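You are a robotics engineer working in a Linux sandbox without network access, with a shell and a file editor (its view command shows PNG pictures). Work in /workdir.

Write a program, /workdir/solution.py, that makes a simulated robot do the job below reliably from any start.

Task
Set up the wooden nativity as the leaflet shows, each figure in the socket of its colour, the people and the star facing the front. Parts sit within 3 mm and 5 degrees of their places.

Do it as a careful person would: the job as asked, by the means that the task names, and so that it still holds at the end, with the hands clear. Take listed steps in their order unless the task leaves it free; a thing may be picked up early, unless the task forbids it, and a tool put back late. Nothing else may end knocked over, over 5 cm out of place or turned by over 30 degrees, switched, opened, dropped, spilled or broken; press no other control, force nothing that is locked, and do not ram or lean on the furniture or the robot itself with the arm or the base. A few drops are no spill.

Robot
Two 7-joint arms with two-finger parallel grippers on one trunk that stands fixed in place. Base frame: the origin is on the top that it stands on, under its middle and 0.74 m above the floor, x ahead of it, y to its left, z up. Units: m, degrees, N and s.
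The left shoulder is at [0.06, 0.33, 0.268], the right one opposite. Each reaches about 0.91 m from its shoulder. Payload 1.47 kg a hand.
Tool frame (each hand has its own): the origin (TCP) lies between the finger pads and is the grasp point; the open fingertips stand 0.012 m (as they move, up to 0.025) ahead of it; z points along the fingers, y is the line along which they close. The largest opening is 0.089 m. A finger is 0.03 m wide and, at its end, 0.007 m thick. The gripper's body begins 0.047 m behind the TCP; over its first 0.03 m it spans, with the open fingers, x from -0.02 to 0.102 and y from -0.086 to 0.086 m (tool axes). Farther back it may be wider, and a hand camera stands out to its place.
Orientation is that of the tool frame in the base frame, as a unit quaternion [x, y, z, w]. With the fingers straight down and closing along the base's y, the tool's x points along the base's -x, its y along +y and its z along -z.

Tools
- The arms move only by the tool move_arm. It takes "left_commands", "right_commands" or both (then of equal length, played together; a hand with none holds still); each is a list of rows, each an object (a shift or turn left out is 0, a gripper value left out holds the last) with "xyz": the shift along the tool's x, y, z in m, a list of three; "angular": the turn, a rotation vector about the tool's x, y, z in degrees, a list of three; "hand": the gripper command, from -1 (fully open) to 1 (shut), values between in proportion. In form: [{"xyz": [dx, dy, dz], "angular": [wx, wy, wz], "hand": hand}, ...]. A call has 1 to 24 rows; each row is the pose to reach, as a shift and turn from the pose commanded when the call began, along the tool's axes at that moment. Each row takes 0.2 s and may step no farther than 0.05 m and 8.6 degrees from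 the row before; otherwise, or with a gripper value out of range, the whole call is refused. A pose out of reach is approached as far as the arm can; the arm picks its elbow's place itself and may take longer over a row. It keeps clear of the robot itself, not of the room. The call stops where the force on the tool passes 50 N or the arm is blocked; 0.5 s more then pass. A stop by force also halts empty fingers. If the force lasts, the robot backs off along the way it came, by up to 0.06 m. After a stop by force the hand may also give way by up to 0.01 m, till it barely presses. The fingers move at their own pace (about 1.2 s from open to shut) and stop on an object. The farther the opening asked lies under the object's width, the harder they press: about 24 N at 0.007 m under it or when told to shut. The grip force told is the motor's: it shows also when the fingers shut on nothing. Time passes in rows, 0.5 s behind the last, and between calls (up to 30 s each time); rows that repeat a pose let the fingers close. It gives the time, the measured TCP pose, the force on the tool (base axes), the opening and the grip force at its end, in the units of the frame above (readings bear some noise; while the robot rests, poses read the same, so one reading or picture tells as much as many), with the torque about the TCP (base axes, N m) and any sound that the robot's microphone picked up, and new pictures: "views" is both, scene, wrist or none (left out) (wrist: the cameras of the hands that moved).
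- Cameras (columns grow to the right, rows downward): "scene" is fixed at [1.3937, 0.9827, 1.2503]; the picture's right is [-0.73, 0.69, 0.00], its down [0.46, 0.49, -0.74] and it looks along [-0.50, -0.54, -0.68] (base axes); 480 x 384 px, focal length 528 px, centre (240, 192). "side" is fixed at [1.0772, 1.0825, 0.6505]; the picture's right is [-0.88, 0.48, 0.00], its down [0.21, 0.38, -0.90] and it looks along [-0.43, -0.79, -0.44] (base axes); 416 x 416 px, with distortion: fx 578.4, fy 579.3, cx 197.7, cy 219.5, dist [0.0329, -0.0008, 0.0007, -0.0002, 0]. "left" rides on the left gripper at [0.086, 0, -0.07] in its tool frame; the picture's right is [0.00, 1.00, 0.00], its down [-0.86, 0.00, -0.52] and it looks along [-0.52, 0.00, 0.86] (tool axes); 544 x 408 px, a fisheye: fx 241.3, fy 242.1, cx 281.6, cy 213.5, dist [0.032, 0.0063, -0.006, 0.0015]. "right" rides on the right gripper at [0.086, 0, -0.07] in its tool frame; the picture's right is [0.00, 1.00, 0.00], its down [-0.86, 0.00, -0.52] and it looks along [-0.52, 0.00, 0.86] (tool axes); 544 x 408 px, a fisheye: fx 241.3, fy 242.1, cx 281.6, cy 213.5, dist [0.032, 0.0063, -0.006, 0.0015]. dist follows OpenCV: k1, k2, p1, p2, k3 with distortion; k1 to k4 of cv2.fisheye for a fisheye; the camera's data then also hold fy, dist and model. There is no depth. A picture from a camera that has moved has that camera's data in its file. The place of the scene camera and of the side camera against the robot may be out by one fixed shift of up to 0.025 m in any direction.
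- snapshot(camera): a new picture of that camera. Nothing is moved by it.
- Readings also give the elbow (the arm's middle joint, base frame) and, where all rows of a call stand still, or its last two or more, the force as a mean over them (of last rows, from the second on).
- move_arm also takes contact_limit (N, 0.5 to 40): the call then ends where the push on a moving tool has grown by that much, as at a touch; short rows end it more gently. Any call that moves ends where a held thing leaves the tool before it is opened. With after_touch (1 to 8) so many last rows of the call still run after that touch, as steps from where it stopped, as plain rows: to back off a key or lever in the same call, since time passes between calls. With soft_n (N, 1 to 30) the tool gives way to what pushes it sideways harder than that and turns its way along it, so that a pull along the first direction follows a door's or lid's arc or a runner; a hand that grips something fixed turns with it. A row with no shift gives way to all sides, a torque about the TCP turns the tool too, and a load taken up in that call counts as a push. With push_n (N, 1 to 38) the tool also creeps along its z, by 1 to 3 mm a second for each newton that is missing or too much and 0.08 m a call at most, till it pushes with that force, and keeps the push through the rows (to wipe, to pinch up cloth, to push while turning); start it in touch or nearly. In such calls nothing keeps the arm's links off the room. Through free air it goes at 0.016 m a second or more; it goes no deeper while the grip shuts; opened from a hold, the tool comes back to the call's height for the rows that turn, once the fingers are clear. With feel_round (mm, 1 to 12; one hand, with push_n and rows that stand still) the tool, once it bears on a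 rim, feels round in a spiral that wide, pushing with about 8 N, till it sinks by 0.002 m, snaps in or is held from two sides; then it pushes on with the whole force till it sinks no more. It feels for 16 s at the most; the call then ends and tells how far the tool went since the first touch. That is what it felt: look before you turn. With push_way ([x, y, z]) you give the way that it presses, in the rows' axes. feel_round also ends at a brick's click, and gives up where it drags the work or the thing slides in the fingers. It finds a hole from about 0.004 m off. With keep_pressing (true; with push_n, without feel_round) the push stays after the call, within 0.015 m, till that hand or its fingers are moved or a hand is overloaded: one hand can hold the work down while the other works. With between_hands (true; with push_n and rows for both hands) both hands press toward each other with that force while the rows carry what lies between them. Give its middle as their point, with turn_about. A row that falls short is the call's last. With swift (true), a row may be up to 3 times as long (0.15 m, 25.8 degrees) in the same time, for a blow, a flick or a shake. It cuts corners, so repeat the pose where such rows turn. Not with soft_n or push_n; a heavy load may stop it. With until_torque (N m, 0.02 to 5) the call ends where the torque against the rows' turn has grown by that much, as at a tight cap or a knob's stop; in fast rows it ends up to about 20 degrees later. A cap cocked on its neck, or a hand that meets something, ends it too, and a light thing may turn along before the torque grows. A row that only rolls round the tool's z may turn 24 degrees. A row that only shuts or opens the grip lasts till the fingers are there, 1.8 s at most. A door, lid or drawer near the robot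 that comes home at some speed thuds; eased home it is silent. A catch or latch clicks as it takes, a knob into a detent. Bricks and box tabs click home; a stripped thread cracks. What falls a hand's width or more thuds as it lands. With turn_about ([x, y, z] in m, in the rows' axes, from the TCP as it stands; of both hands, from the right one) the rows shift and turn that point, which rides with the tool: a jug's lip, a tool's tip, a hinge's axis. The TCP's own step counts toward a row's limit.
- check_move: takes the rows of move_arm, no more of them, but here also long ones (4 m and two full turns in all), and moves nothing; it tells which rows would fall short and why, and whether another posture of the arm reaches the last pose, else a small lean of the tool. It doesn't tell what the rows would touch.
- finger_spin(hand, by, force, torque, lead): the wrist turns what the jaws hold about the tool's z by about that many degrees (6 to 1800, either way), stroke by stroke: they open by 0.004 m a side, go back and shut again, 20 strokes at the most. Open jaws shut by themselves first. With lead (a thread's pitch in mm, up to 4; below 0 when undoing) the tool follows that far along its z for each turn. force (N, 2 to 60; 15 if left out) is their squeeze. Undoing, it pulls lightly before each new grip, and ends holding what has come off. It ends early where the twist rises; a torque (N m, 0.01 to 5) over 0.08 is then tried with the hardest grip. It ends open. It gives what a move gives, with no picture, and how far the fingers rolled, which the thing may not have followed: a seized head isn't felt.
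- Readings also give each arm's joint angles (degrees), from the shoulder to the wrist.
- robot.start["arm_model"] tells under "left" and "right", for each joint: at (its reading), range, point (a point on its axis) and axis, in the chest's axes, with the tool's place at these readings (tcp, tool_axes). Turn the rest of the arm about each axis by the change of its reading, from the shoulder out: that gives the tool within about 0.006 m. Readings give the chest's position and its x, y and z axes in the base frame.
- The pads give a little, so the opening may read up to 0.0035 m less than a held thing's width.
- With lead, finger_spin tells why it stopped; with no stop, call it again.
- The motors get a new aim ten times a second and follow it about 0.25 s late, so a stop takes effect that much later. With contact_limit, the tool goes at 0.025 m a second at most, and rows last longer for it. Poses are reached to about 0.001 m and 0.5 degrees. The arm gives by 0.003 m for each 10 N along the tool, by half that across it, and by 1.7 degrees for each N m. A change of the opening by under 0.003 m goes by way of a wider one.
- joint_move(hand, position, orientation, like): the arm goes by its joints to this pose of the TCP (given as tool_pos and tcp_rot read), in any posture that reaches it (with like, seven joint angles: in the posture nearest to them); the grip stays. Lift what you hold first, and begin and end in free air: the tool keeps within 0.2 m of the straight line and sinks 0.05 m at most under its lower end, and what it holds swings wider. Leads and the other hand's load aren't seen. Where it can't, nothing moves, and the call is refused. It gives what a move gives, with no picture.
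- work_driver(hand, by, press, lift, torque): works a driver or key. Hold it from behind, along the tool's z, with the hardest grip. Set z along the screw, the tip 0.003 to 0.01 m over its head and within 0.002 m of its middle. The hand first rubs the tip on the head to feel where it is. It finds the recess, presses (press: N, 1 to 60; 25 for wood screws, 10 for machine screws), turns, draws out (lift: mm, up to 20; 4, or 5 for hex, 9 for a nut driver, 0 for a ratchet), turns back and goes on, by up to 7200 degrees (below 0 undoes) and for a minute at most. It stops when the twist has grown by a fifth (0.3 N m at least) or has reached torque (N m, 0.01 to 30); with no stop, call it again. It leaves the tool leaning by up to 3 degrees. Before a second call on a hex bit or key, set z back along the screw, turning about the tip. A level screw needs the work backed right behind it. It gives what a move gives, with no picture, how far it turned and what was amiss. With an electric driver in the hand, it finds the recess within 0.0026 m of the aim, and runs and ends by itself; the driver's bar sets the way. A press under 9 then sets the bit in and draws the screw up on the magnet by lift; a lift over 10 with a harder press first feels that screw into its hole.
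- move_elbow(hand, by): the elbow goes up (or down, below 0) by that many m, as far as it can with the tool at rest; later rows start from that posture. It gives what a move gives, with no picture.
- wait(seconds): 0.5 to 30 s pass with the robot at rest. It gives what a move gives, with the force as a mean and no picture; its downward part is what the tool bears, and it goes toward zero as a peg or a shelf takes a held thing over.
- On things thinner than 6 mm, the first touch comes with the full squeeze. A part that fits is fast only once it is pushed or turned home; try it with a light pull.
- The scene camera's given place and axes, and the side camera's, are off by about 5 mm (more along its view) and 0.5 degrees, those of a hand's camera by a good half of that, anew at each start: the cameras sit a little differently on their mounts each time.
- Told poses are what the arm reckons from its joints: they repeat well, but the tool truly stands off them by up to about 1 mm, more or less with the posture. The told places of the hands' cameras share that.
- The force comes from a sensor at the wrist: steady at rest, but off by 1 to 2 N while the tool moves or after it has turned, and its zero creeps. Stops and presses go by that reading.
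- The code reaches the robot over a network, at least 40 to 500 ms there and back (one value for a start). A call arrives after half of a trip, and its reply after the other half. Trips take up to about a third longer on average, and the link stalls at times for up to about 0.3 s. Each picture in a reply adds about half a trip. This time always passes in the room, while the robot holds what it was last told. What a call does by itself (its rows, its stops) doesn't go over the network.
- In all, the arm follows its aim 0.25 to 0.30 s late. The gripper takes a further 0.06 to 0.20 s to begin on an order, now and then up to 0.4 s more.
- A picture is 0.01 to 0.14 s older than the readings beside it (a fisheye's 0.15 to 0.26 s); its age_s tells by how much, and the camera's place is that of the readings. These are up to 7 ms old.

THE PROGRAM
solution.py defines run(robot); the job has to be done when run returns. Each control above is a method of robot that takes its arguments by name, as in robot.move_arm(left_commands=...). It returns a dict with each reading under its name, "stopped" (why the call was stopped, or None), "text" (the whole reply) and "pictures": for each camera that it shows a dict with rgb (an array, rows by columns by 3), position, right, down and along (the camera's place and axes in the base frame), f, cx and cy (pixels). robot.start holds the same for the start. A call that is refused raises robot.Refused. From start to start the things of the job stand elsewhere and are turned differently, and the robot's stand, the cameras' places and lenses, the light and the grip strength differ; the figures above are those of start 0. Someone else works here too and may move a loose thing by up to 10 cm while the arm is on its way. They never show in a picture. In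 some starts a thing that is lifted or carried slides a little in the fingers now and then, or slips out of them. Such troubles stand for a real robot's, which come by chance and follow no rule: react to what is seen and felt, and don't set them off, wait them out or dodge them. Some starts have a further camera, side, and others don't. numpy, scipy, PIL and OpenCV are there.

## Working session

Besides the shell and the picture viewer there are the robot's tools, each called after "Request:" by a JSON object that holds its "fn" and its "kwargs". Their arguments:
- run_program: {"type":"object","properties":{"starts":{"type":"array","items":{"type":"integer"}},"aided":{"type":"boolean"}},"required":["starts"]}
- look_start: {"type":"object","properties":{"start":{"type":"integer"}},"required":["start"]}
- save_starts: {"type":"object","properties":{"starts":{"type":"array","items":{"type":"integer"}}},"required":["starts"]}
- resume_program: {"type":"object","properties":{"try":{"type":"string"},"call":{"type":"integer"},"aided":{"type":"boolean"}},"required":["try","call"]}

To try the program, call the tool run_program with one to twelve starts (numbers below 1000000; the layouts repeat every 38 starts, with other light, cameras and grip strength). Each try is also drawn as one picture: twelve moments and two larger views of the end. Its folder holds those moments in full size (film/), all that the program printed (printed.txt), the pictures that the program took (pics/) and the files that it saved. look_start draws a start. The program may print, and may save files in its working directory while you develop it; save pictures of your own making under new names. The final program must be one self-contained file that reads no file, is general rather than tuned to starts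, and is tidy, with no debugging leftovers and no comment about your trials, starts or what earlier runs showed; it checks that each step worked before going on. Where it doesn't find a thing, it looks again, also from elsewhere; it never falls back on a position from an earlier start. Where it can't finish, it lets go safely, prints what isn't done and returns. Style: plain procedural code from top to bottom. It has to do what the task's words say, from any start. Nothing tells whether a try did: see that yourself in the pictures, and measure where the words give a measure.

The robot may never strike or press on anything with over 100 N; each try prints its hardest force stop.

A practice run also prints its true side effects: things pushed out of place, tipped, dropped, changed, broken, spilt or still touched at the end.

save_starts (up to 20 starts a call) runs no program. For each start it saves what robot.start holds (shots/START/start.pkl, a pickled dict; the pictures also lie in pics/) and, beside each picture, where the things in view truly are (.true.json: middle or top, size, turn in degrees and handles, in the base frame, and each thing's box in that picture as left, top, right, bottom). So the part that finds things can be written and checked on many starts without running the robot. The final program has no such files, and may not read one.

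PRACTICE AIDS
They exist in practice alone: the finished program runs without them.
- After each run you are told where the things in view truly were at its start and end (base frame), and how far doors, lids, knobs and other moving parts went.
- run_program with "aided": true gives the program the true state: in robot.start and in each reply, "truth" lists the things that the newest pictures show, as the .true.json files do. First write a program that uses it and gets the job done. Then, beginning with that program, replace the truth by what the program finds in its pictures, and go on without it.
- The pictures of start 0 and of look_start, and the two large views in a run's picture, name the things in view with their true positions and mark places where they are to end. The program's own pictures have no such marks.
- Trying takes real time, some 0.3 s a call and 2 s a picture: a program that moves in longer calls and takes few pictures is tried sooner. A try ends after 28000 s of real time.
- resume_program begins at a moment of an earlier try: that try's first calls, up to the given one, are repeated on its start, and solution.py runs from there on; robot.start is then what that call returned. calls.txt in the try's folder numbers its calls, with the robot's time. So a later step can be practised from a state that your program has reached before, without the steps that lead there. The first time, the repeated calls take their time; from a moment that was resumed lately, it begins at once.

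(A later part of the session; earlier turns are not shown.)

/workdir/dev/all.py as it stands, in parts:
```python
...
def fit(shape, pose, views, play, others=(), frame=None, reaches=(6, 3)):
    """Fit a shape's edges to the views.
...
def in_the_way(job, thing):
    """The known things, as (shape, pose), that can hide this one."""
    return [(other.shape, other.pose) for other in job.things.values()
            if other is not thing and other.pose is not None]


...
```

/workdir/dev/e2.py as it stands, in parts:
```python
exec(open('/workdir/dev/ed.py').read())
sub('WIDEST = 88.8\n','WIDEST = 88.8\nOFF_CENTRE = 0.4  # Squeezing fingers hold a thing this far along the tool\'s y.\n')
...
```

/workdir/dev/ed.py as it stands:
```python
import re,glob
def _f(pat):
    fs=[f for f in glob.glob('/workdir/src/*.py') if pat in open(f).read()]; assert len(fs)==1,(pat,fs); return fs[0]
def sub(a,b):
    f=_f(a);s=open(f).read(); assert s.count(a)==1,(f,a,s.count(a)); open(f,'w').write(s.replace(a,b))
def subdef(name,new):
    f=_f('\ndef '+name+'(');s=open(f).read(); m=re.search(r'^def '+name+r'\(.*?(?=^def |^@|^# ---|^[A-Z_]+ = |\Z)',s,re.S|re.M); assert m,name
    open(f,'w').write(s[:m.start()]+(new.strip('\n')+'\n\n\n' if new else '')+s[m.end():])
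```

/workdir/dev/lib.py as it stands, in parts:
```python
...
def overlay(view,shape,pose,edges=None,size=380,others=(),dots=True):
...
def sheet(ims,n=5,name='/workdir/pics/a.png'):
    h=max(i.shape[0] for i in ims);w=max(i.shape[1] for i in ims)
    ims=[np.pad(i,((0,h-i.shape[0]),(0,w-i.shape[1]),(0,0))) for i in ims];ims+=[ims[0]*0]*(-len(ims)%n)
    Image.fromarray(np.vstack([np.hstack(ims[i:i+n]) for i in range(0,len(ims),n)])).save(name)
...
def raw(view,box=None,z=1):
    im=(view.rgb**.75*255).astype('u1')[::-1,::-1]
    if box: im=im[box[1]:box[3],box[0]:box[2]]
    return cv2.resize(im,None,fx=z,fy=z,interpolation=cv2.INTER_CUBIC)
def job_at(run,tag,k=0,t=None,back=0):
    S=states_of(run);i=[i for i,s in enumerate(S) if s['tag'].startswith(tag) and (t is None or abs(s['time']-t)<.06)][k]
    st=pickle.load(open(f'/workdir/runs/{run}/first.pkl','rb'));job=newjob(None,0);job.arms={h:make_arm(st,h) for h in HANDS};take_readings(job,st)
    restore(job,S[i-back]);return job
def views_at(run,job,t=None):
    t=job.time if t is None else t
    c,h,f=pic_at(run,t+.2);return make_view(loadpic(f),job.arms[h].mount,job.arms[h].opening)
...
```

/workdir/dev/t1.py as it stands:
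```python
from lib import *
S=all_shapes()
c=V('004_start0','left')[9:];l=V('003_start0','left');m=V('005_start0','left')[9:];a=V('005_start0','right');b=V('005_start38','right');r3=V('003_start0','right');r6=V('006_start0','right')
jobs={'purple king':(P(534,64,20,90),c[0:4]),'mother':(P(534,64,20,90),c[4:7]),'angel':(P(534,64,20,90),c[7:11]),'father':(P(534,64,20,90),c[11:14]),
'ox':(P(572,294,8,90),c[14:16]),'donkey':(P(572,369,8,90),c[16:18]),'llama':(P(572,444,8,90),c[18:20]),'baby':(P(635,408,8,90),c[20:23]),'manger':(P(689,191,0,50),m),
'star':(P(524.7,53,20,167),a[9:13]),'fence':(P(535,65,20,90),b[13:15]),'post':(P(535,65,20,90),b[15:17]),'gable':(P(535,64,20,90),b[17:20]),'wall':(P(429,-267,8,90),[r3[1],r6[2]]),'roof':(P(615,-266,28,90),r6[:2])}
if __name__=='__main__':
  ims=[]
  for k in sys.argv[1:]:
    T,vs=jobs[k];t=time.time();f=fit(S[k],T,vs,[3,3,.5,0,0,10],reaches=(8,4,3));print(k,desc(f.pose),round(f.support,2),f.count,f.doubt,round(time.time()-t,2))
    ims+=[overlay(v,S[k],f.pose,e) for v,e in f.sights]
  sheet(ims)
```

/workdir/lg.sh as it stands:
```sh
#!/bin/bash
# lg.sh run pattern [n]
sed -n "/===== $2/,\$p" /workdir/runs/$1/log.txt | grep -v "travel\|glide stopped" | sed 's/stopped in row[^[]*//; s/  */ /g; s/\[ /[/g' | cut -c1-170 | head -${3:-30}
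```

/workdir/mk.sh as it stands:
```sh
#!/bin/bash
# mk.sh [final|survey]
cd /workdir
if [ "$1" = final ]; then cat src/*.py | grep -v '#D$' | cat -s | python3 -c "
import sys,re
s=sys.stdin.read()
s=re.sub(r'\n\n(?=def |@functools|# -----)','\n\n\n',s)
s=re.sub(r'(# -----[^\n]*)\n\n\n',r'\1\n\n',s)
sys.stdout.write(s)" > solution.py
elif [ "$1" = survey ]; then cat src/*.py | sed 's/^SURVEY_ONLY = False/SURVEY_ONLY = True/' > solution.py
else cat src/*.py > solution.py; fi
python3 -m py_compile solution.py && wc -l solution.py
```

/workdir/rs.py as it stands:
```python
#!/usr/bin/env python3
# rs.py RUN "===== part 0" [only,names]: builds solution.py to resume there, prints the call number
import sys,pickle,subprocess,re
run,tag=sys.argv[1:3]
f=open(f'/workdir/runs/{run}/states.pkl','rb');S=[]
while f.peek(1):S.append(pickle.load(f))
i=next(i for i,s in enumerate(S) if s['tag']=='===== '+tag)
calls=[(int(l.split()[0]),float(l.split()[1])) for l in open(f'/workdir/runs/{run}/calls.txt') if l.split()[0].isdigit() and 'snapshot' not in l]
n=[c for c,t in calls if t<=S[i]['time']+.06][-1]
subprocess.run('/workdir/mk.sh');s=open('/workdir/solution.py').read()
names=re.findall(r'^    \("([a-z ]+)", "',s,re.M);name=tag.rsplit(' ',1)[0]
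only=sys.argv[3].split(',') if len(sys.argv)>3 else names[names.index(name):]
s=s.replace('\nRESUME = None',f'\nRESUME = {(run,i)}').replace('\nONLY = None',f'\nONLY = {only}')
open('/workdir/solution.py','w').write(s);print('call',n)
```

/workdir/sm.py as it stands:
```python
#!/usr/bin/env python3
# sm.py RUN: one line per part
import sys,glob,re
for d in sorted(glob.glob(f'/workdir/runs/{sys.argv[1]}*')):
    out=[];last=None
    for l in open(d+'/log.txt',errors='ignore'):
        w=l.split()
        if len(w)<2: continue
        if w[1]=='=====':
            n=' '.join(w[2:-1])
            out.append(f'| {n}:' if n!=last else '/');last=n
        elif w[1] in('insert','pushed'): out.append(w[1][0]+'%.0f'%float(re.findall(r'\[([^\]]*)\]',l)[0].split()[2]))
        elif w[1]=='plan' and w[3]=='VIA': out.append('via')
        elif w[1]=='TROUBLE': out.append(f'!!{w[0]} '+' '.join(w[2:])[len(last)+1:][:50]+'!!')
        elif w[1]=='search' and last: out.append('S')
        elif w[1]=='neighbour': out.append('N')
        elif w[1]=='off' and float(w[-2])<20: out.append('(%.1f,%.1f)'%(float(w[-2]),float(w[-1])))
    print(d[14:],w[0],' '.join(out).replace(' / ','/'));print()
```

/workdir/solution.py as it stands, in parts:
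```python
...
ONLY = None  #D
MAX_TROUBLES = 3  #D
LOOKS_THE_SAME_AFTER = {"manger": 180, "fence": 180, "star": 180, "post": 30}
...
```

Request:
{"fn": "run_program", "kwargs": {"starts": [0,1,2,3,20,4]}}

```text
start 0: the program crashed; ended at 705 s after 389 calls; force stops 0; side effects: none; picture: runs/013_start0/film.png
truly, at the start (base frame, m): nativity plinth middle [0.513, 0.065, 0.01], turned 90.0 degrees; painted back wall middle [0.428, -0.267, 0.057], turned 90.0 degrees; little fence middle [0.478, -0.317, 0.036], turned 90.0 degrees; stable post middle [0.453, -0.377, 0.066], turned 90.0 degrees; little fence middle [0.478, -0.217, 0.036], turned 90.0 degrees; stable post middle [0.452, -0.157, 0.066], turned 90.0 degrees; straw roof middle [0.615, -0.266, 0.031], turned 90.0 degrees; flowered gable middle [0.351, -0.26, 0.027], turned -81.0 degrees; gilt star middle [0.509, -0.151, 0.03], turned -59.0 degrees; mother figure middle [0.513, 0.37, 0.042], turned 90.0 degrees; father figure middle [0.462, 0.459, 0.042], turned 113.0 degrees; angel figure middle [0.452, 0.295, 0.042], turned 90.0 degrees; red king figure middle [0.529, 0.444, 0.042], turned 87.0 degrees; green king figure middle [0.453, 0.37, 0.042], turned 90.0 degrees; purple king figure middle [0.513, 0.295, 0.042], turned 90.0 degrees; llama figure middle [0.573, 0.447, 0.044], turned 90.0 degrees
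truly, at the end (base frame, m): nativity plinth middle [0.513, 0.065, 0.01], turned 90.0 degrees; painted back wall middle [0.435, 0.066, 0.063], turned 90.0 degrees; little fence middle [0.478, -0.317, 0.036], turned 90.0 degrees; stable post middle [0.453, -0.377, 0.066], turned 90.0 degrees; little fence middle [0.478, -0.217, 0.036], turned 90.0 degrees; stable post middle [0.452, -0.157, 0.066], turned 90.0 degrees; straw roof middle [0.615, -0.266, 0.031], turned 90.0 degrees; flowered gable middle [0.351, -0.26, 0.027], turned -81.0 degrees; gilt star middle [0.509, -0.151, 0.03], turned -59.0 degrees; mother figure middle [0.473, 0.024, 0.042], turned 90.0 degrees; father figure middle [0.472, 0.106, 0.042], turned 90.0 degrees; angel figure middle [0.452, 0.295, 0.042], turned 90.0 degrees; red king figure middle [0.529, 0.444, 0.042], turned 87.0 degrees; green king figure middle [0.453, 0.37, 0.042], turned 90.0 degrees; purple king figure middle [0.513, 0.295, 0.042], turned 90.0 degrees; llama figure middle [0.573, 0.447, 0.044], turned 90.0 degrees
wall: it is not to be seen
wall: it is not to be seen
wall: it is not to be seen
wall: it is not to be seen
Traceback (most recent call last):
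  File "solution.py", line 1775, in set_up
    locate(job, part)
    ~~~~~~^^^^^^^^^^^
  File "solution.py", line 1413, in locate
    hunt(job, part)
    ~~~~^^^^^^^^^^^
  File "solution.py", line 1395, in hunt
    raise RuntimeError("it is not to be seen")
RuntimeError: it is not to be seen

During handling of the above exception, another exception occurred:

Traceback (most recent call last):
  File "solution.py", line 1809, in run
    if not set_up(job, part):
           ~~~~~~^^^^^^^^^^^
  File "solution.py", line 1786, in set_up
    if job.troubles > MAX_TROUBLES: raise SystemError("too many")  #D
                                    ^^^^^^^^^^^^^^^^^^^^^^^^^^^^^
SystemError: too many

start 1: the program crashed; ended at 596 s after 355 calls; force stops 0; side effects: none; picture: runs/013_start1/film.png
truly, at the start (base frame, m): nativity plinth middle [0.536, 0.042, 0.01], turned -178.0 degrees; painted back wall middle [0.431, -0.255, 0.057], turned 90.0 degrees; little fence middle [0.481, -0.305, 0.036], turned 90.0 degrees; stable post middle [0.455, -0.365, 0.066], turned 90.0 degrees; little fence middle [0.481, -0.205, 0.036], turned 90.0 degrees; stable post middle [0.455, -0.145, 0.066], turned 90.0 degrees; straw roof middle [0.618, -0.255, 0.031], turned 90.0 degrees; flowered gable middle [0.71, -0.261, 0.027], turned -100.0 degrees; gilt star middle [0.531, -0.155, 0.03], turned 90.0 degrees; mother figure middle [0.505, 0.369, 0.042], turned 90.0 degrees; father figure middle [0.445, 0.444, 0.042], turned 90.0 degrees; angel figure middle [0.445, 0.294, 0.042], turned 90.0 degrees; red king figure middle [0.505, 0.444, 0.042], turned 90.0 degrees; green king figure middle [0.445, 0.369, 0.042], turned 90.0 degrees; purple king figure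 middle [0.506, 0.294, 0.042], turned 90.0 degrees; llama figure middle [0.565, 0.446, 0.044], turned 90.0 degrees
truly, at the end (base frame, m): nativity plinth middle [0.535, 0.042, 0.01], turned -178.0 degrees; painted back wall middle [0.537, -0.036, 0.057], turned -178.0 degrees; little fence middle [0.658, -0.032, 0.036], turned 2.0 degrees; stable post middle [0.607, 0.036, 0.066], turned 90.0 degrees; little fence middle [0.416, -0.04, 0.036], turned 2.0 degrees; stable post middle [0.463, 0.032, 0.066], turned 91.0 degrees; straw roof middle [0.637, -0.263, 0.031], turned 109.0 degrees; flowered gable middle [0.712, -0.26, 0.027], turned -100.0 degrees; gilt star middle [0.531, -0.155, 0.03], turned 90.0 degrees; mother figure middle [0.577, 0.003, 0.042], turned -177.0 degrees; father figure middle [0.495, 0.0, 0.042], turned -177.0 degrees; angel figure middle [0.445, 0.294, 0.042], turned 90.0 degrees; red king figure middle [0.505, 0.444, 0.042], turned 90.0 degrees; green king figure middle [0.445, 0.369, 0.042], turned 90.0 degrees; purple king figure middle [0.506, 0.294, 0.042], turned 90.0 degrees; llama figure middle [0.565, 0.446, 0.044], turned 90.0 degrees
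roof: the fingers did not get hold of it
roof: the fingers did not get hold of it
roof: the fingers did not get hold of it
roof: the fingers did not get hold of it
Traceback (most recent call last):
  File "solution.py", line 1780, in set_up
    pick_up(job, part, plan)
    ~~~~~~~^^^^^^^^^^^^^^^^^
  File "solution.py", line 1640, in pick_up
    raise RuntimeError("the fingers did not get hold of it")
RuntimeError: the fingers did not get hold of it

During handling of the above exception, another exception occurred:

Traceback (most recent call last):
  File "solution.py", line 1809, in run
    if not set_up(job, part):
           ~~~~~~^^^^^^^^^^^
  File "solution.py", line 1786, in set_up
    if job.troubles > MAX_TROUBLES: raise SystemError("too many")  #D
                                    ^^^^^^^^^^^^^^^^^^^^^^^^^^^^^
SystemError: too many

start 2: the program ran to its end; ended at 1004 s after 519 calls; force stops 0; side effects: none; picture: runs/013_start2/film.png
truly, at the start (base frame, m): nativity plinth middle [0.463, 0.015, 0.01], turned 90.0 degrees; painted back wall middle [0.378, -0.312, 0.057], turned 93.0 degrees; little fence middle [0.431, -0.36, 0.036], turned 93.0 degrees; stable post middle [0.408, -0.421, 0.066], turned 93.0 degrees; little fence middle [0.426, -0.26, 0.036], turned 93.0 degrees; stable post middle [0.396, -0.201, 0.066], turned 93.0 degrees; straw roof middle [0.565, -0.302, 0.031], turned 93.0 degrees; flowered gable middle [0.665, -0.222, 0.027], turned -93.0 degrees; gilt star middle [0.473, -0.207, 0.03], turned 93.0 degrees; mother figure middle [0.463, 0.32, 0.042], turned 90.0 degrees; father figure middle [0.403, 0.395, 0.042], turned 90.0 degrees; angel figure middle [0.402, 0.245, 0.042], turned 90.0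 degrees; red king figure middle [0.476, 0.38, 0.042], turned -77.0 degrees; green king figure middle [0.403, 0.32, 0.042], turned 90.0 degrees; purple king figure middle [0.463, 0.245, 0.042], turned 90.0 degrees; llama figure middle [0.523, 0.397, 0.044], turned 90.0 degrees
truly, at the end (base frame, m): nativity plinth middle [0.463, 0.015, 0.01], turned 90.0 degrees; painted back wall middle [0.385, 0.016, 0.057], turned 90.0 degrees; little fence middle [0.385, -0.105, 0.036], turned 90.0 degrees; stable post middle [0.455, -0.057, 0.066], turned 106.0 degrees; little fence middle [0.385, 0.136, 0.036], turned 90.0 degrees; stable post middle [0.455, 0.087, 0.066], turned 89.0 degrees; straw roof middle [0.423, 0.015, 0.109], turned 90.0 degrees; flowered gable middle [0.455, 0.016, 0.139], turned 90.0 degrees; gilt star middle [0.455, 0.016, 0.176], turned 90.0 degrees; mother figure middle [0.423, -0.026, 0.042], turned 90.0 degrees; father figure middle [0.423, 0.056, 0.042], turned 90.0 degrees; angel figure middle [0.518, -0.033, 0.042], turned 92.0 degrees; red king figure middle [0.519, 0.055, 0.042], turned 88.0 degrees; green king figure middle [0.518, 0.1, 0.042], turned 90.0 degrees; purple king figure middle [0.519, 0.145, 0.042], turned 90.0 degrees; llama figure middle [0.518, -0.102, 0.044], turned 90.0 degrees
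llama: it met something

start 3: the program ran to its end; ended at 842 s after 501 calls; force stops 0; side effects: none; picture: runs/013_start3/film.png
truly, at the start (base frame, m): nativity plinth middle [0.513, 0.015, 0.01], turned 90.0 degrees; painted back wall middle [0.431, -0.305, 0.057], turned 90.0 degrees; little fence middle [0.481, -0.355, 0.036], turned 90.0 degrees; stable post middle [0.455, -0.415, 0.066], turned 90.0 degrees; little fence middle [0.481, -0.255, 0.036], turned 90.0 degrees; stable post middle [0.455, -0.195, 0.066], turned 90.0 degrees; straw roof middle [0.618, -0.305, 0.031], turned 90.0 degrees; flowered gable middle [0.531, -0.335, 0.035], turned 90.0 degrees; gilt star middle [0.531, -0.205, 0.03], turned 90.0 degrees; mother figure middle [0.513, 0.32, 0.042], turned 90.0 degrees; father figure middle [0.453, 0.395, 0.042], turned 90.0 degrees; angel figure middle [0.452, 0.245, 0.042], turned 90.0 degrees; red king figure middle [0.533, 0.397, 0.042], turned -48.0 degrees; green king figure middle [0.453, 0.32, 0.042], turned 90.0 degrees; purple king figure middle [0.513, 0.245, 0.042], turned 90.0 degrees; llama figure middle [0.573, 0.397, 0.044], turned 90.0 degrees
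truly, at the end (base frame, m): nativity plinth middle [0.513, 0.015, 0.01], turned 90.0 degrees; painted back wall middle [0.435, 0.016, 0.057], turned 90.0 degrees; little fence middle [0.435, 0.136, 0.036], turned 90.0 degrees; stable post middle [0.505, -0.057, 0.066], turned 90.0 degrees; little fence middle [0.434, -0.106, 0.036], turned 90.0 degrees; stable post middle [0.505, 0.087, 0.066], turned 90.0 degrees; straw roof middle [0.473, 0.016, 0.109], turned 90.0 degrees; flowered gable middle [0.505, 0.016, 0.139], turned 89.0 degrees; gilt star middle [0.505, 0.016, 0.176], turned 90.0 degrees; mother figure middle [0.472, -0.026, 0.042], turned 90.0 degrees; father figure middle [0.473, 0.056, 0.042], turned 91.0 degrees; angel figure middle [0.568, -0.033, 0.042], turned 92.0 degrees; red king figure middle [0.569, 0.055, 0.042], turned 89.0 degrees; green king figure middle [0.569, 0.1, 0.042], turned 90.0 degrees; purple king figure middle [0.569, 0.145, 0.042], turned 91.0 degrees; llama figure middle [0.569, -0.101, 0.044], turned 89.0 degrees
llama: the way to it is no longer free

start 20: the program crashed; ended at 910 s after 529 calls; force stops 0; side effects: wj king b is still touched; picture: runs/013_start20/film.png
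truly, at the start (base frame, m): nativity plinth middle [0.54, 0.02, 0.01], turned -6.0 degrees; painted back wall middle [0.44, -0.262, 0.057], turned 92.0 degrees; little fence middle [0.492, -0.31, 0.036], turned 92.0 degrees; stable post middle [0.469, -0.371, 0.066], turned 92.0 degrees; little fence middle [0.488, -0.21, 0.036], turned 92.0 degrees; stable post middle [0.46, -0.151, 0.066], turned 92.0 degrees; straw roof middle [0.627, -0.254, 0.031], turned 92.0 degrees; flowered gable middle [0.258, -0.343, 0.027], turned 148.0 degrees; gilt star middle [0.518, -0.146, 0.03], turned -30.0 degrees; mother figure middle [0.513, 0.37, 0.042], turned 90.0 degrees; father figure middle [0.453, 0.445, 0.042], turned 90.0 degrees; angel figure middle [0.452, 0.295, 0.042], turned 90.0 degrees; red king figure middle [0.513, 0.445, 0.042], turned 90.0 degrees; green king figure middle [0.453, 0.37, 0.042], turned 90.0 degrees; purple king figure middle [0.513, 0.295, 0.042], turned 90.0 degrees; llama figure middle [0.573, 0.447, 0.044], turned 90.0 degrees
truly, at the end (base frame, m): nativity plinth middle [0.54, 0.02, 0.01], turned -6.0 degrees; painted back wall middle [0.549, 0.097, 0.057], turned -6.0 degrees; little fence middle [0.428, 0.111, 0.036], turned 173.0 degrees; stable post middle [0.47, 0.036, 0.066], turned 95.0 degrees; little fence middle [0.669, 0.083, 0.036], turned 173.0 degrees; stable post middle [0.612, 0.02, 0.066], turned 99.0 degrees; straw roof middle [0.545, 0.061, 0.109], turned -7.0 degrees; flowered gable middle [0.541, 0.027, 0.139], turned -7.0 degrees; gilt star middle [0.541, 0.027, 0.176], turned -7.0 degrees; mother figure middle [0.504, 0.064, 0.042], turned -7.0 degrees; father figure middle [0.585, 0.054, 0.042], turned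 -6.0 degrees; angel figure middle [0.487, -0.03, 0.042], turned -6.0 degrees; red king figure middle [0.574, -0.04, 0.042], turned -6.0 degrees; green king figure middle [0.454, 0.372, 0.106], turned 90.0 degrees; purple king figure middle [0.513, 0.295, 0.042], turned 90.0 degrees; llama figure middle [0.418, -0.023, 0.044], turned -6.0 degrees
roof: the plinth is not to be seen
green king: no way is free
green king: no way is free
green king: no way is free
Traceback (most recent call last):
  File "solution.py", line 1781, in set_up
    put_down(job, part, plan)
    ~~~~~~~~^^^^^^^^^^^^^^^^^
  File "solution.py", line 1705, in put_down
    travel(job, arm, tool_path(part, goal(), arm.grip)[::-1])
    ~~~~~~^^^^^^^^^^^^^^^^^^^^^^^^^^^^^^^^^^^^^^^^^^^^^^^^^^^
  File "solution.py", line 1209, in travel
    raise RuntimeError("no way is free")
RuntimeError: no way is free

During handling of the above exception, another exception occurred:

Traceback (most recent call last):
  File "solution.py", line 1809, in run
    if not set_up(job, part):
           ~~~~~~^^^^^^^^^^^
  File "solution.py", line 1786, in set_up
    if job.troubles > MAX_TROUBLES: raise SystemError("too many")  #D
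                                    ^^^^^^^^^^^^^^^^^^^^^^^^^^^^^
SystemError: too many

start 4: the program crashed; ended at 983 s after 570 calls; force stops 0; side effects: wj king c is still touched; picture: runs/013_start4/film.png
truly, at the start (base frame, m): nativity plinth middle [0.513, -0.035, 0.01], turned 90.0 degrees; painted back wall middle [0.425, -0.344, 0.057], turned 87.0 degrees; little fence middle [0.472, -0.396, 0.036], turned 87.0 degrees; stable post middle [0.443, -0.455, 0.066], turned 87.0 degrees; little fence middle [0.477, -0.297, 0.036], turned 87.0 degrees; stable post middle [0.454, -0.235, 0.066], turned 87.0 degrees; straw roof middle [0.611, -0.353, 0.031], turned 87.0 degrees; flowered gable middle [0.465, -0.544, 0.027], turned 20.0 degrees; gilt star middle [0.529, -0.249, 0.03], turned 87.0 degrees; mother figure middle [0.513, 0.27, 0.042], turned 90.0 degrees; father figure middle [0.453, 0.345, 0.042], turned 90.0 degrees; angel figure middle [0.452, 0.195, 0.042], turned 90.0 degrees; red king figure middle [0.513, 0.345, 0.042], turned 90.0 degrees; green king figure middle [0.453, 0.27, 0.042], turned 90.0 degrees; purple king figure middle [0.513, 0.195, 0.042], turned 90.0 degrees; llama figure middle [0.573, 0.347, 0.044], turned 90.0 degrees
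truly, at the end (base frame, m): nativity plinth middle [0.513, -0.035, 0.01], turned 90.0 degrees; painted back wall middle [0.434, -0.035, 0.057], turned 90.0 degrees; little fence middle [0.435, 0.086, 0.036], turned 90.0 degrees; stable post middle [0.504, -0.108, 0.066], turned 74.0 degrees; little fence middle [0.434, -0.156, 0.036], turned 90.0 degrees; stable post middle [0.505, 0.037, 0.066], turned 86.0 degrees; straw roof middle [0.473, -0.035, 0.109], turned 90.0 degrees; flowered gable middle [0.505, -0.036, 0.139], turned 90.0 degrees; gilt star middle [0.505, -0.036, 0.176], turned 90.0 degrees; mother figure middle [0.473, -0.076, 0.042], turned 90.0 degrees; father figure middle [0.473, 0.005, 0.042], turned 89.0 degrees; angel figure middle [0.568, -0.084, 0.042], turned 92.0 degrees; red king figure middle [0.569, 0.004, 0.042], turned 91.0 degrees; green king figure middle [0.569, 0.05, 0.042], turned 90.0 degrees; purple king figure middle [0.569, 0.093, 0.061], turned 90.0 degrees; llama figure middle [0.568, -0.152, 0.044], turned 90.0 degrees
llama: the plinth is not to be seen
purple king: the plinth is not to be seen
purple king: the plinth is not to be seen
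purple king: the plinth is not to be seen
Traceback (most recent call last):
  File "solution.py", line 1781, in set_up
    put_down(job, part, plan)
    ~~~~~~~~^^^^^^^^^^^^^^^^^
  File "solution.py", line 1714, in put_down
    see_load(job, arm, thorough=attempt == 2)
    ~~~~~~~~^^^^^^^^^^^^^^^^^^^^^^^^^^^^^^^^^
  File "solution.py", line 1674, in see_load
    views, others = views_of_load(job, arm, thorough), in_the_way(job, part)
                    ~~~~~~~~~~~~~^^^^^^^^^^^^^^^^^^^^
  File "solution.py", line 1657, in views_of_load
    see_plinth(job, views[0])
    ~~~~~~~~~~^^^^^^^^^^^^^^^
  File "solution.py", line 1351, in see_plinth
    raise RuntimeError("the plinth is not to be seen")
RuntimeError: the plinth is not to be seen

During handling of the above exception, another exception occurred:

Traceback (most recent call last):
  File "solution.py", line 1809, in run
    if not set_up(job, part):
           ~~~~~~^^^^^^^^^^^
  File "solution.py", line 1786, in set_up
    if job.troubles > MAX_TROUBLES: raise SystemError("too many")  #D
                                    ^^^^^^^^^^^^^^^^^^^^^^^^^^^^^
SystemError: too many
```

```bash
cd /workdir; ./sm.py 013
```

```text
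013_start0 704.6 | manger: i10 p-0/(0.6,0.8) | baby: i-0/(0.7,0.8) | mother: i0/(1.1,0.6) | father: i11 p0/(1.6,0.9) | ox: i11 p7 i11 p0/(0.8,1.3) | donkey: i11 p-0/(0.9,1.5) | wall: i10 p4 i10 p6 i9 p6/S S S S !!463.6 it is not to be seen!!/S S S S S !!541.4 it is not to be seen!!/S S S S S S !!627.7 it is not to be seen!!/S S S S S !!704.6 it is not to be seen!!

013_start1 595.8 | manger: i12 p12 i12 p12 i12 p1/(0.7,0.8) | baby: i5 p5 i1/(1.2,0.8) | mother: i1/(1.7,0.9) | father: i1/(1.4,1.6) | ox: i11 p-0/(1.6,0.3) | donkey: i0/(0.9,1.1) | wall: i14 p13 i0/(0.5,0.6) | left fence: i0/(0.6,0.1) | right fence: i1/(0.6,0.3) | left post: i0/(0.6,0.4) | right post: i12 p12 i0/(0.2,0.4) | roof: !!526.4 the fingers did not get hold of it!!/!!550.1 the fingers did not get hold of it!!/!!573.5 the fingers did not get hold of it!!/!!595.8 the fingers did not get hold of it!!

013_start2 1003.2 | manger: i0/(0.6,0.6) | baby: i5 p5 i5 p4 i5 p5 i5 p5 i5 p-0/(1.3,0.6) | mother: i0/(1.2,0.4) | father: i0/(0.9,1.0) | ox: i11 p-0/(1.3,0.8) | donkey: i1/(0.8,1.6) | wall: i1/(1.3,0.6) | left fence: i12 p7 i11 p0/(0.6,0.8) | right fence: i1/(0.7,0.3) | left post: i11 p6 i11 p0/(0.2,0.3) | right post: i0/(0.4,0.1) | roof: i15 p14 i0/(0.5,1.5) | gable: i1/(0.7,0.7) | star: i0/(1.0,0.8) | llama: via !!771.9 it met something!! i-0/i12 p0/(0.9,1.9) | angel: i0/(0.3,2.0) | red king: i0/(1.6,1.7) | green king: i-0/(1.7,1.0) | purple king: i1/(1.5,0.7)

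013_start20 910.3 | manger: i0/(0.7,0.7) | baby: i1/(0.6,0.5) | mother: i0/(1.1,0.6) | father: i11 p0/(0.7,0.5) | ox: i0/(1.0,0.8) | donkey: i11 p0/(1.2,1.5) | wall: i-0/(2.1,0.5) | left fence: i1/(1.3,1.0) | right fence: i-0/(1.7,0.4) | left post: i11 p6 i-0/(0.4,0.3) | right post: i1/(0.8,0.3) | roof: via S S !!505.6 the plinth is not to be seen!! S S/S S S S S S i0/(0.8,0.8) | gable: i1/(1.6,1.0) | star: i0/(1.1,0.6) | llama: i1/(1.0,0.7) | angel: i12 p1/(1.3,0.3) | red king: i1/(1.0,0.5) | green king: via !!831.3 no way is free!! S S/via !!870.9 no way is free!! S S/via !!910.3 no way is free!!

013_start3 841.7 | manger: i-0/(0.5,0.5) | baby: i5 p4 i-0/(0.8,1.7) | mother: i10 p-0/(1.2,0.5) | father: i0/(1.0,1.0) | ox: i11 p-0/(1.2,0.9) | donkey: i0/(0.8,1.0) | wall: i10 p0/(1.3,0.6) | left fence: i0/(1.1,0.6) | right fence: i-0/(1.5,0.8) | left post: i11 p0/(0.8,0.3) | right post: i0/(0.2,0.4) | roof: i16 p14 i1/(0.6,1.7) | gable: i1/(1.2,1.0) | star: i0/(1.1,0.8) | llama: via !!621.5 the way to it is no longer free!!/via i0/i1/(0.9,0.6) | angel: i10 p-1/(0.5,1.4) | red king: i0/(1.7,1.6) | green king: i1/(1.6,0.2) | purple king: i0/(0.5,1.1)

013_start4 982.2 | manger: i10 p-0/(1.0,1.0) | baby: i5 p4 i4 p4 i5 p5 i5 p4 i5 p5 i0/(0.5,0.4) | mother: i-0/(0.8,0.5) | father: i10 p-0/(0.6,1.2) | ox: i11 p-0/(1.2,0.9) | donkey: i11 p-0/(1.3,1.2) | wall: i0/(1.3,1.0) | left fence: i0/(1.7,1.2) | right fence: i0/(0.6,0.7) | left post: i11 p-0/(0.4,0.3) | right post: i11 p0/(0.3,0.1) | roof: i16 p16 i0/(1.1,1.9) | gable: i1/(0.8,0.9) | star: i0/(0.7,1.4) | llama: via S S !!678.0 the plinth is not to be seen!! S S/i11 p11 i7 p7 i0/(1.0,0.5) | angel: i10 p-0/(0.7,2.0) | red king: i-0/(1.1,0.9) | green king: i10 p-0/(1.8,1.2) | purple king: S S !!903.0 the plinth is not to be seen!!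 i0/S S !!943.7 the plinth is not to be seen!! i0/S S !!982.2 the plinth is not to be seen!!
```

```bash
cd /workdir && ./lg.sh 013_start0 "wall 0" 26 | grep -a "insert\|push\|press\|held"; ./lg.sh 013_start4 "baby 0" 40 | grep -a "see\|grip\|shut\|insert\|push\|held" | head -19; ./lg.sh 013_start1 "roof 0" 16;  ./lg.sh 013_start4 "purple king 0" 14; ./lg.sh 013_start20 "roof 0" 28;  ./lg.sh 013_start20 "green king 0" 12; ./lg.sh 013_start2 "llama 0" 12
```

```text
 352.5 held [-0.29 -0.05 0.02 0.03 0.04 0.04] 0.64 185 | slid [-0.32 -0.11 1.21] [0.02 0.15 0.02] 0.66
 356.2 held [-0.45 -0.09 0.02 0.05 0.08 0.03] 0.64 187 | slid [-0.63 -0.17 1.43] [0.04 0.32 0.01] 0.66
 359.7 insert 0 [0.02 -0.56 10.31] [0.26 -0.16 -0.13] [-0.4 -0.9 0. ]
 362.3 pressed [0.2 -3.3 4.4]
 363.2 pushed [-1.95 0.12 4.13] [1.16 -0.24 0.04]
 364.9 held [0.28 -0.23 -0.02 0.06 0.25 -0.01] 0.55 188 | slid [-1.12 -0.22 1.17] [0.06 1.65 -0. ] 0.6
 368.5 insert 1 [0.02 -0.09 10.01] [-0.08 0.12 -0.2 ] [-0.6 -0.6 0. ]
 371.1 pressed [-0.7 -3.7 5.3]
 372.1 pushed [-1.69 -0.01 6.02] [0.73 0.29 -0.04]
 393.5 held [-0.57 -0.18 -0.04 0.06 1.25 -0.01] 0.56 564 | slid [-1.35 -0.13 0.53] [0.07 2.9 0.04] 0.63
 397.4 insert 2 [0.65 0.08 9.08] [0.45 0.11 -0.05] [-0.3 0. 0. ]
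 400.1 pressed [-1. -2.8 7.8]
 401.1 pushed [-0.03 -0.01 5.59] [0.77 0.11 -0.05]
 129.0 see baby [-0.85 -0.33 0. ] [-0. 0. -0.14] sup 0.57 108 plain inf
 134.0 at grip [0.06 -0.3 1.19] [-0.08 0.24 -0.27]
 135.4 shut 16.1 [-0.5 -0.1 0.5]
 140.1 held [0.81 0.01 0.05 -0. -0.02 0. ] 0.44 103 | slid [3.52 0.01 -2.87] [-0. -1.37 0. ] 0.54
 143.7 held [0.46 0.02 0.02 -0. -0.03 0. ] 0.3 102 | slid [2.27 0.02 11.3 ] [-0. 41.86 0. ] 0.42
 147.0 insert 0 [-0.63 -0.22 4.53] [0.12 -0.04 -0.32] [0. 0.4 0.9]
 150.4 pushed [-0.96 -0.42 4.34] [-0.11 -0.38 -0.43]
 151.5 held [0.82 0.02 0.05 -0. -0.03 0. ] 0.34 103 | slid [2.15 0.03 -1.42] [-0. -1.01 0. ] 0.4
 154.4 insert 1 [-0.05 -0.95 4.47] [0.16 -0.25 0.26] [-0.1 -0.2 1. ]
 157.8 pushed [-0.81 -2.02 4.28] [0.04 -0.71 0.26]
 165.7 held [0.68 0.02 0.03 -0. 0. 0. ] 0.26 147 | slid [2.38 0.03 -1.9 ] [-0. -2.85 0. ] 0.34
 168.5 insert 2 [-0.01 -0.48 4.96] [-0.22 0.03 -0.43] [0.2 -0.3 0.7]
 172.0 pushed [-0.18 -1.25 4.56] [0.01 -0.43 -0.2 ]
 175.6 insert 3 [-0.11 -3.25 5.06] [0.13 -0.09 -0.2 ] [-0.6 0.1 0.9]
 179.0 pushed [-0.63 -4.28 4.37] [-0.1 -0.66 0.14]
 182.3 insert 4 [1.52 -1.11 5.06] [0.01 -0.2 0.03] [0. -0.2 0.7]
 185.8 pushed [1.06 -2.08 4.56] [-0.1 -0.31 0.26]
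 189.2 insert 5 [1.72 1.22 0.25] [0.36 -0.31 0.14] [0.1 0. 0.2]
 197.1 see baby [-0.1 0.5 0.06] [-0.34 0.11 0.21] sup 0.63 128 plain inf
 504.7 ===== roof 0
 508.0 see roof [-1.37 1.04 -0. ] [-0. -0. -0.51] sup 0.57 318 plain 36.6
 508.0 off roof 279.76 92.59
 508.0 plan right final [-98. 55.68 3. ] [-0. -1. 0.] [-1. 0. -0.] 443 18.78 [0. 2.32]
 515.3 see roof [-0.2 -0.2 -0. ] [-0. 0. 0.75] sup 0.77 179 plain 5.69
 523.9 at grip [-0.07 -0.77 0.43] [0.24 -0.28 0.06]
 525.0 shut 0.0 [0.1 -0.1 -0.1]
 526.4 TROUBLE roof the fingers did not get hold of it
 528.2 ===== roof 1
 532.7 see roof [6.37 -1.76 0. ] [0. -0. 4.82] sup 0.54 332 plain 31.42
 532.7 off roof 283.38 87.03
 532.7 plan right final [-98. 55.68 3. ] [-0. -1. 0.] [-1. 0. -0.] 455 18.65 [0. 2.32]
 539.4 see roof [-0.88 -0.17 -0. ] [0. 0. 0.57] sup 0.72 182 plain 5.82
 547.5 at grip [-0.67 -0.62 0.31] [0.09 -0.08 0.33]
 548.7 shut 0.0 [0.2 -0.1 -0.1]
 550.1 TROUBLE roof the fingers did not get hold of it
 877.7 ===== purple king 0
 881.0 see purple king [-0.75 -0.07 0. ] [0. -0. -3.64] sup 0.73 245 plain 43.64
 881.0 off purple king 115.8 0.2
 881.0 plan left final [0. -0. 42.91] [-0. 0. -1.] [-0.97 -0.26 0. ] 18 2.67 [0. 1.73]
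 887.2 see purple king [0.84 0.5 0. ] [-0. 0. 47.1] sup 0.67 177 plain 3.27
 892.1 at grip [0.1 -0.11 -0.29] [-0. 0. -0.16]
 893.7 shut 23.2 [0. 0.1 0.1]
 896.5 lifted 23.2 [0.1 0.2 0.5]
 898.7 plinth [-0.34 0.71 -0.17 0.08 -0.09 -0.34] 0.48 169
 898.7 held [-0.63 -0.16 -0.06 -0. 0.07 0. ] 0.67 162 | slid [-0.62 -0.17 -0.16] [-0. 0.51 0. ] 0.69
 903.0 plinth [0.15 -0.79 -0.05 0.07 0.01 0.24] 0.45 128
 903.0 search plinth [504.93 -6.05 110.98] -73.32 0.0 sup 0.0 0.0 col 1.19 plain inf
 903.0 plinth [0.15 -0.79 -0.05 0.07 0.01 0.24] 0.45 128
 903.0 search plinth [482.78 -39.08 110.98] -142.44 0.0 sup 0.11 73.0 col 0.68 plain inf
 474.7 ===== roof 0
 478.8 see roof [-2.1 -0.4 -0. ] [-0. -0. -0.34] sup 0.54 309 plain 33.21
 478.8 off roof 333.79 98.51
 478.8 plan right VIA [-106.68 14. 3. ] [1. 0. 0.] [-0. -1. -0.] 317 25.22 [0. 0. 0. 0.]
 485.6 see roof [1.02 -0.24 -0. ] [0. -0. 0.24] sup 0.67 260 plain 26.85
 494.9 at grip [0.62 0.21 -0.32] [-0.08 -0.14 -0.1 ]
 496.9 shut 6.1 [-0.1 0.1 -0.1]
 499.0 lifted 6.1 [0. -0.1 -0.6]
 505.6 plinth [0. 0. 0. 0. 0. 0.] 0.0 0
 505.6 search plinth [471.85 0.51 0. ] 125.61 0.0 sup 0.0 0.0 col 0.19 plain inf
 505.6 plinth [0. 0. 0. 0. 0. 0.] 0.0 0
 505.6 search plinth [457.09 -3.84 0. ] 85.58 0.0 sup 0.0 0.0 col 0.23 plain inf
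 505.6 TROUBLE roof the plinth is not to be seen
 509.7 plinth [0. 0. 0. 0. 0. 0.] 0.0 0
 509.7 search plinth [387.92 -66.16 0. ] 159.79 0.0 sup 0.25 34.0 col 0.22 plain inf
 509.7 plinth [0. 0. 0. 0. 0. 0.] 0.0 0
 509.7 search plinth [514.25 11.79 0. ] -116.96 0.0 sup 0.18 8.0 col 0.35 plain inf
 521.1 ===== roof 1
 527.8 see roof [2.31 2.53 -0.04] [3.86 6.98 2.47] sup 0.42 288 plain 0.73
 531.9 search roof [539.3 -421.49 126.34] 161.03 92.11 sup 0.1 377.35 col 0.9 plain 0.0
 543.8 search roof [487.44 -353.62 20. ] 29.04 0.0 sup 0.44 1208.15 col 1.36 plain 105.49
 547.7 see roof [-1.25 -0.35 -0. ] [-0. 0. -1.07] sup 0.4 311 plain 28.28
 551.8 search roof [486.51 -353.05 20. ] 28.8 0.0 sup 0.43 497.25 col 1.41 plain 38.5
 555.5 see roof [-0.13 0.23 -0. ] [-0. 0. -0.31] sup 0.37 311 plain 30.53
 559.7 search roof [486.2 -353. 20. ] 29.05 0.0 sup 0.45 498.25 col 0.93 plain 37.46
 563.5 see roof [-0.71 0.12 -0. ] [-0. 0. 0.18] sup 0.44 311 plain 26.72
 567.6 search roof [554.42 -423.99 125.99] -121.51 91.3 sup 0.06 218.5 col 0.77 plain 0.21
 579.5 search roof [487.25 -353.96 20. ] 28.97 0.0 sup 0.45 1198.5 col 1.18 plain 106.87
 802.2 ===== green king 0
 808.2 see green king [-0.28 -0.09 0. ] [0. -0. -0.65] sup 0.77 255 plain 43.67
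 808.2 off green king 447.51 95.9
 808.2 plan left VIA [-2.74 -2.74 44.47] [-0.18 -0.18 -0.97] [-0.68 -0.68 0.26] 1365 10.13 [0. 0.51 0. 0. ]
 822.9 see green king [0.36 -0.55 -0. ] [-0. 0. -178.86] sup 0.62 146 plain 0.46
 827.4 at grip [0.42 -0.03 -0.13] [-0.12 -0.4 -0.01]
 828.6 shut 23.9 [0. 0. 0.1]
 831.3 lifted 23.9 [0.1 -0.2 -0.3]
 831.3 TROUBLE green king no way is free
 834.6 plinth [0.17 2.53 -0.4 -0.08 -0.04 -0.9 ] 0.46 32
 834.6 held [0.37 -0.13 0.03 0. -0.02 0.01] 0.47 173 | slid [-0.12 -0.12 0.64] [0.01 -0.08 0.01] 0.48
 838.3 plinth [0. 0. 0. 0. 0. 0.] 0.0 0
 743.8 ===== llama 0
 743.8 off llama 497.89 0.28
 743.8 plan left VIA [12.6 -0. 44.39] [-0.26 0. -0.97] [-0.97 0. 0.26] 143 9.86 [0. 0. 0. 0.]
 754.2 see llama [0.58 0.13 -0. ] [0. -0. 0.48] sup 0.61 147 plain inf
 759.8 at grip [0.06 -0.26 -0.41] [0.21 -0.05 0.14]
 761.2 shut 13.9 [0. 0.2 0. ]
 764.3 lifted 13.9 [0.3 -0.1 -0.5]
 767.1 plinth [-0.76 -0.16 -0.21 0.06 0. -0.48] 0.52 8
 767.1 held [-0.18 0.07 -0.03 -0. 0.03 0.01] 0.47 81 | slid [0.76 0.03 0.49] [-0. -17.06 0. ] 0.6
 771.9 TROUBLE llama it met something
 776.3 plinth [-0.85 -0.11 -0.1 0.01 0.01 0.76] 0.7 93
 776.3 held [-0.69 0.03 -0.06 -0. -0.01 0. ] 0.66 86 | slid [0.59 0.04 -1.85] [-0.01 -1.14 0. ] 0.71
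```

```bash
cd /workdir && cat > dev/c.py <<'E'
exec(open('/workdir/dev/lib.py').read())
# c.py "[(run,tag,t,thing or None)]" [cols] : overlay of the state's pose
ims=[]
for r,tag,t,n,*o in eval(sys.argv[1]):
    job=job_at(r,tag,t=t);v=views_at(r,job)
    if n is None: ims.append(raw(v));continue
    p=job.things[n];f=fit(p.shape,p.pose,[v],(2,2,.8,.2,.2,1) if n=='plinth' else (0,)*6,in_the_way(job,p))
    ims.append(overlay(v,p.shape,f.pose,f.sights[0][1] if f.sights else None,size=544 if n in('plinth','roof') else 408,dots=not o))
sheet(ims,int(sys.argv[2]) if len(sys.argv)>2 else 3)
E
timeout 100 python3 dev/c.py "[('013_start4','held',143.7,'baby'),('013_start4','held',143.7,'baby',1),('013_start4','see baby',129.0,'baby'),('013_start4','plinth',903.0,'plinth'),('013_start20','plinth',505.6,None),('013_start1','see roof',515.3,'roof'),('013_start2','held',767.1,'llama'),('013_start20','see roof',555.5,'roof')]" 4
```

```text
(no output)
```

View /workdir/pics/a.png

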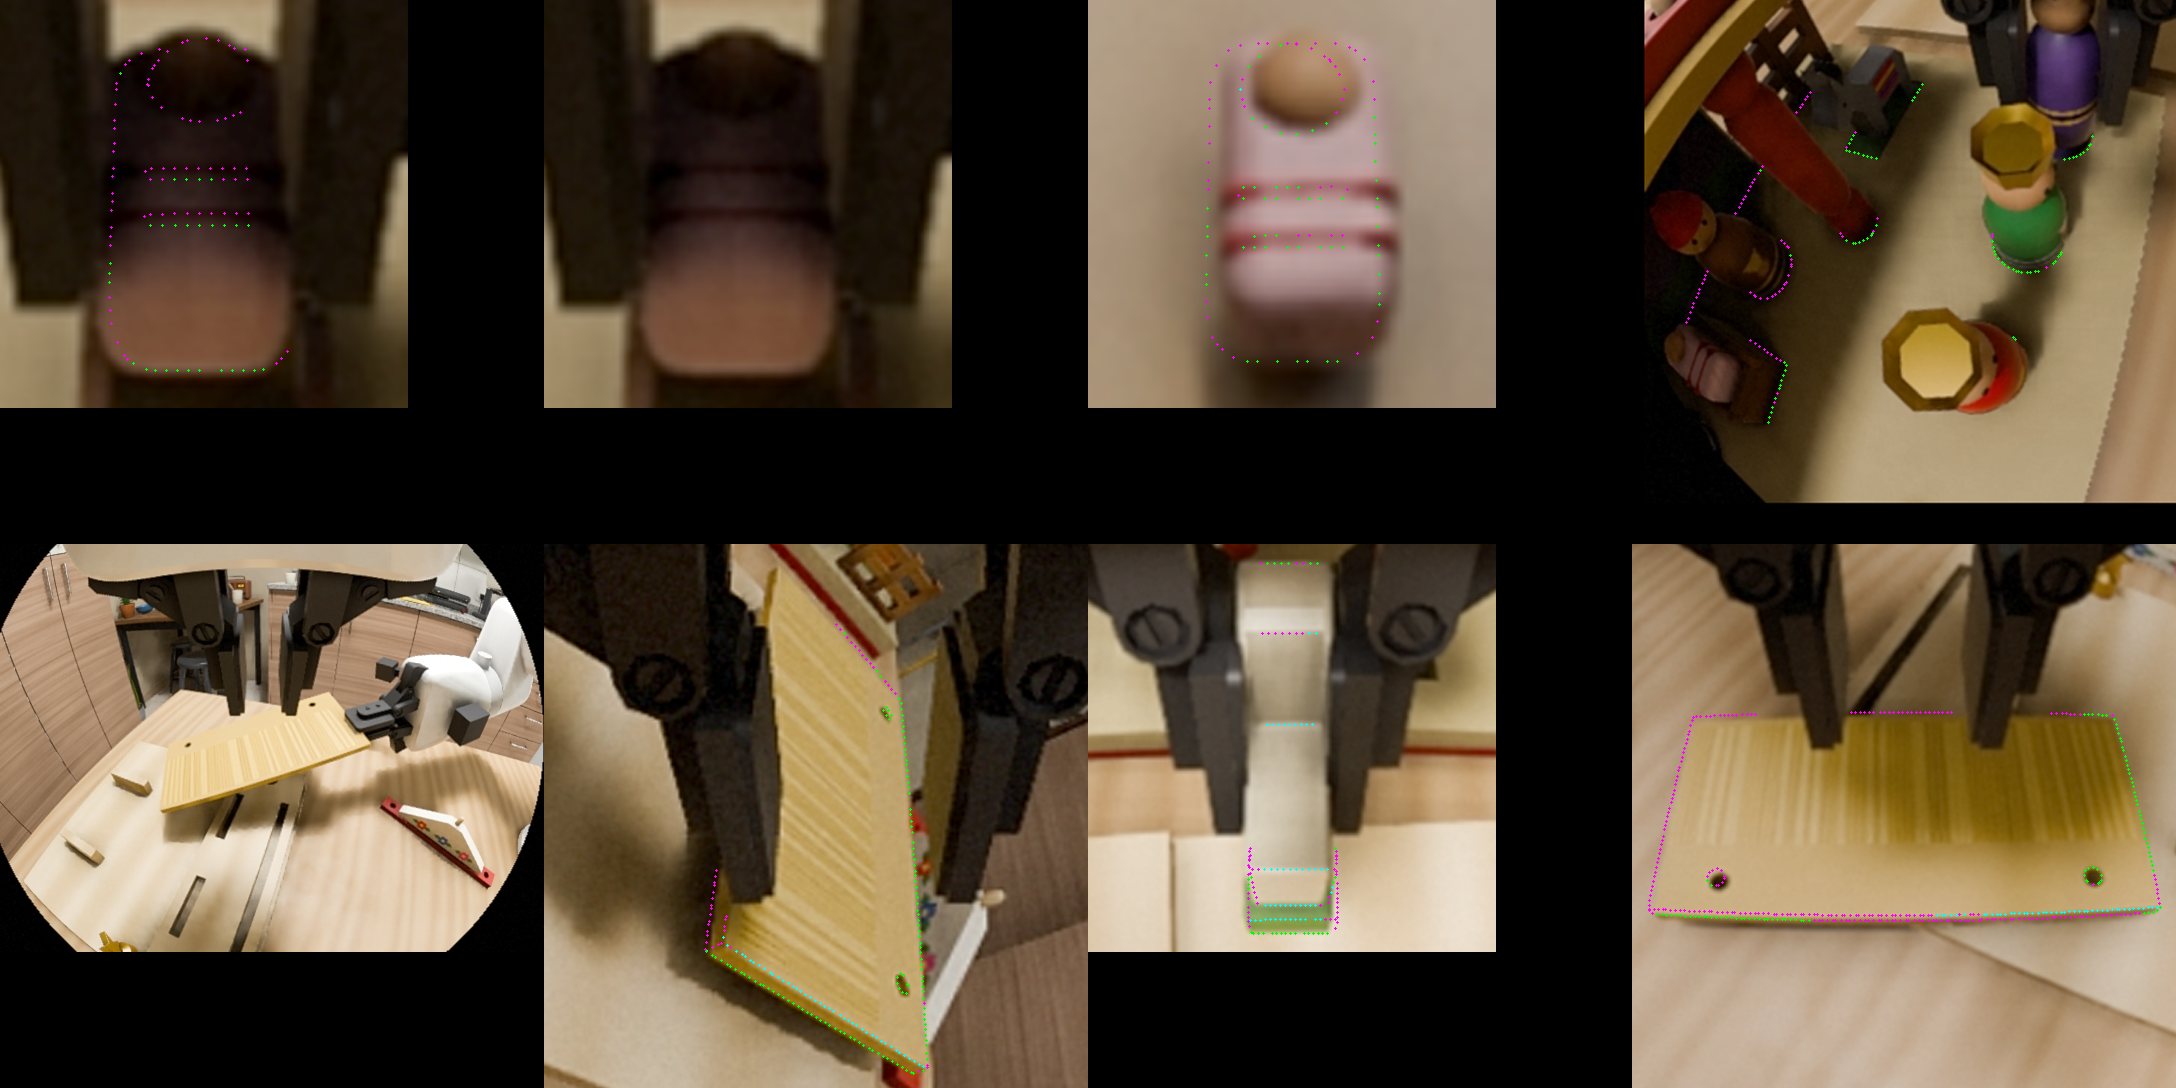

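```bash
cd /workdir && python3 - <<'E'
exec(open('/workdir/dev/ed.py').read())
sub('''raise SystemError("too many")  #D''','''return False  #D''')
E
./rs.py 013_start1 "roof 0" roof; sed -i 's/^MAX_TROUBLES = 3/MAX_TROUBLES = 0/' solution.py; cat dev/tune.py | head -30
```

```text
1811 solution.py
call 299
from t1 import *
def score(shapes,state):
    s=0
    for k,sh in shapes.items():
        T,vs=jobs[k];T=state.get(k,T)
        f=fit(sh,T,vs,[3,3,0,0,0,10],reaches=(3,) if k in state else (8,4,3));state.setdefault(k,f.pose);state['new'+k]=f
        s+=f.support
    return s/len(shapes)
def tune(build,p,steps=(.6,.3,.15)):
    state={};best=score(build(p),state);best=score(build(p),state)
    for st in steps:
        for k in p:
            for sg in(1,-1):
                n=0
                while n<4:
                    q=dict(p);q[k]=round(p[k]+sg*st,2)
                    try:s=score(build(q),state)
                    except Exception as e:s=0
                    if s>best+.001:
                        best=s;p=q;n+=1
                        for kk in build(p): state[kk]=state['new'+kk].pose
                    else:break
                if n:break
        print(round(best,3),p,flush=True)
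    sh=build(p);score(sh,state);ims=[]
    for k in sh:
        f=state['new'+k];print(k,desc(f.pose),round(f.support,2));ims+=[overlay(v,sh[k],f.pose,e) for v,e in f.sights]
    sheet(ims)
```

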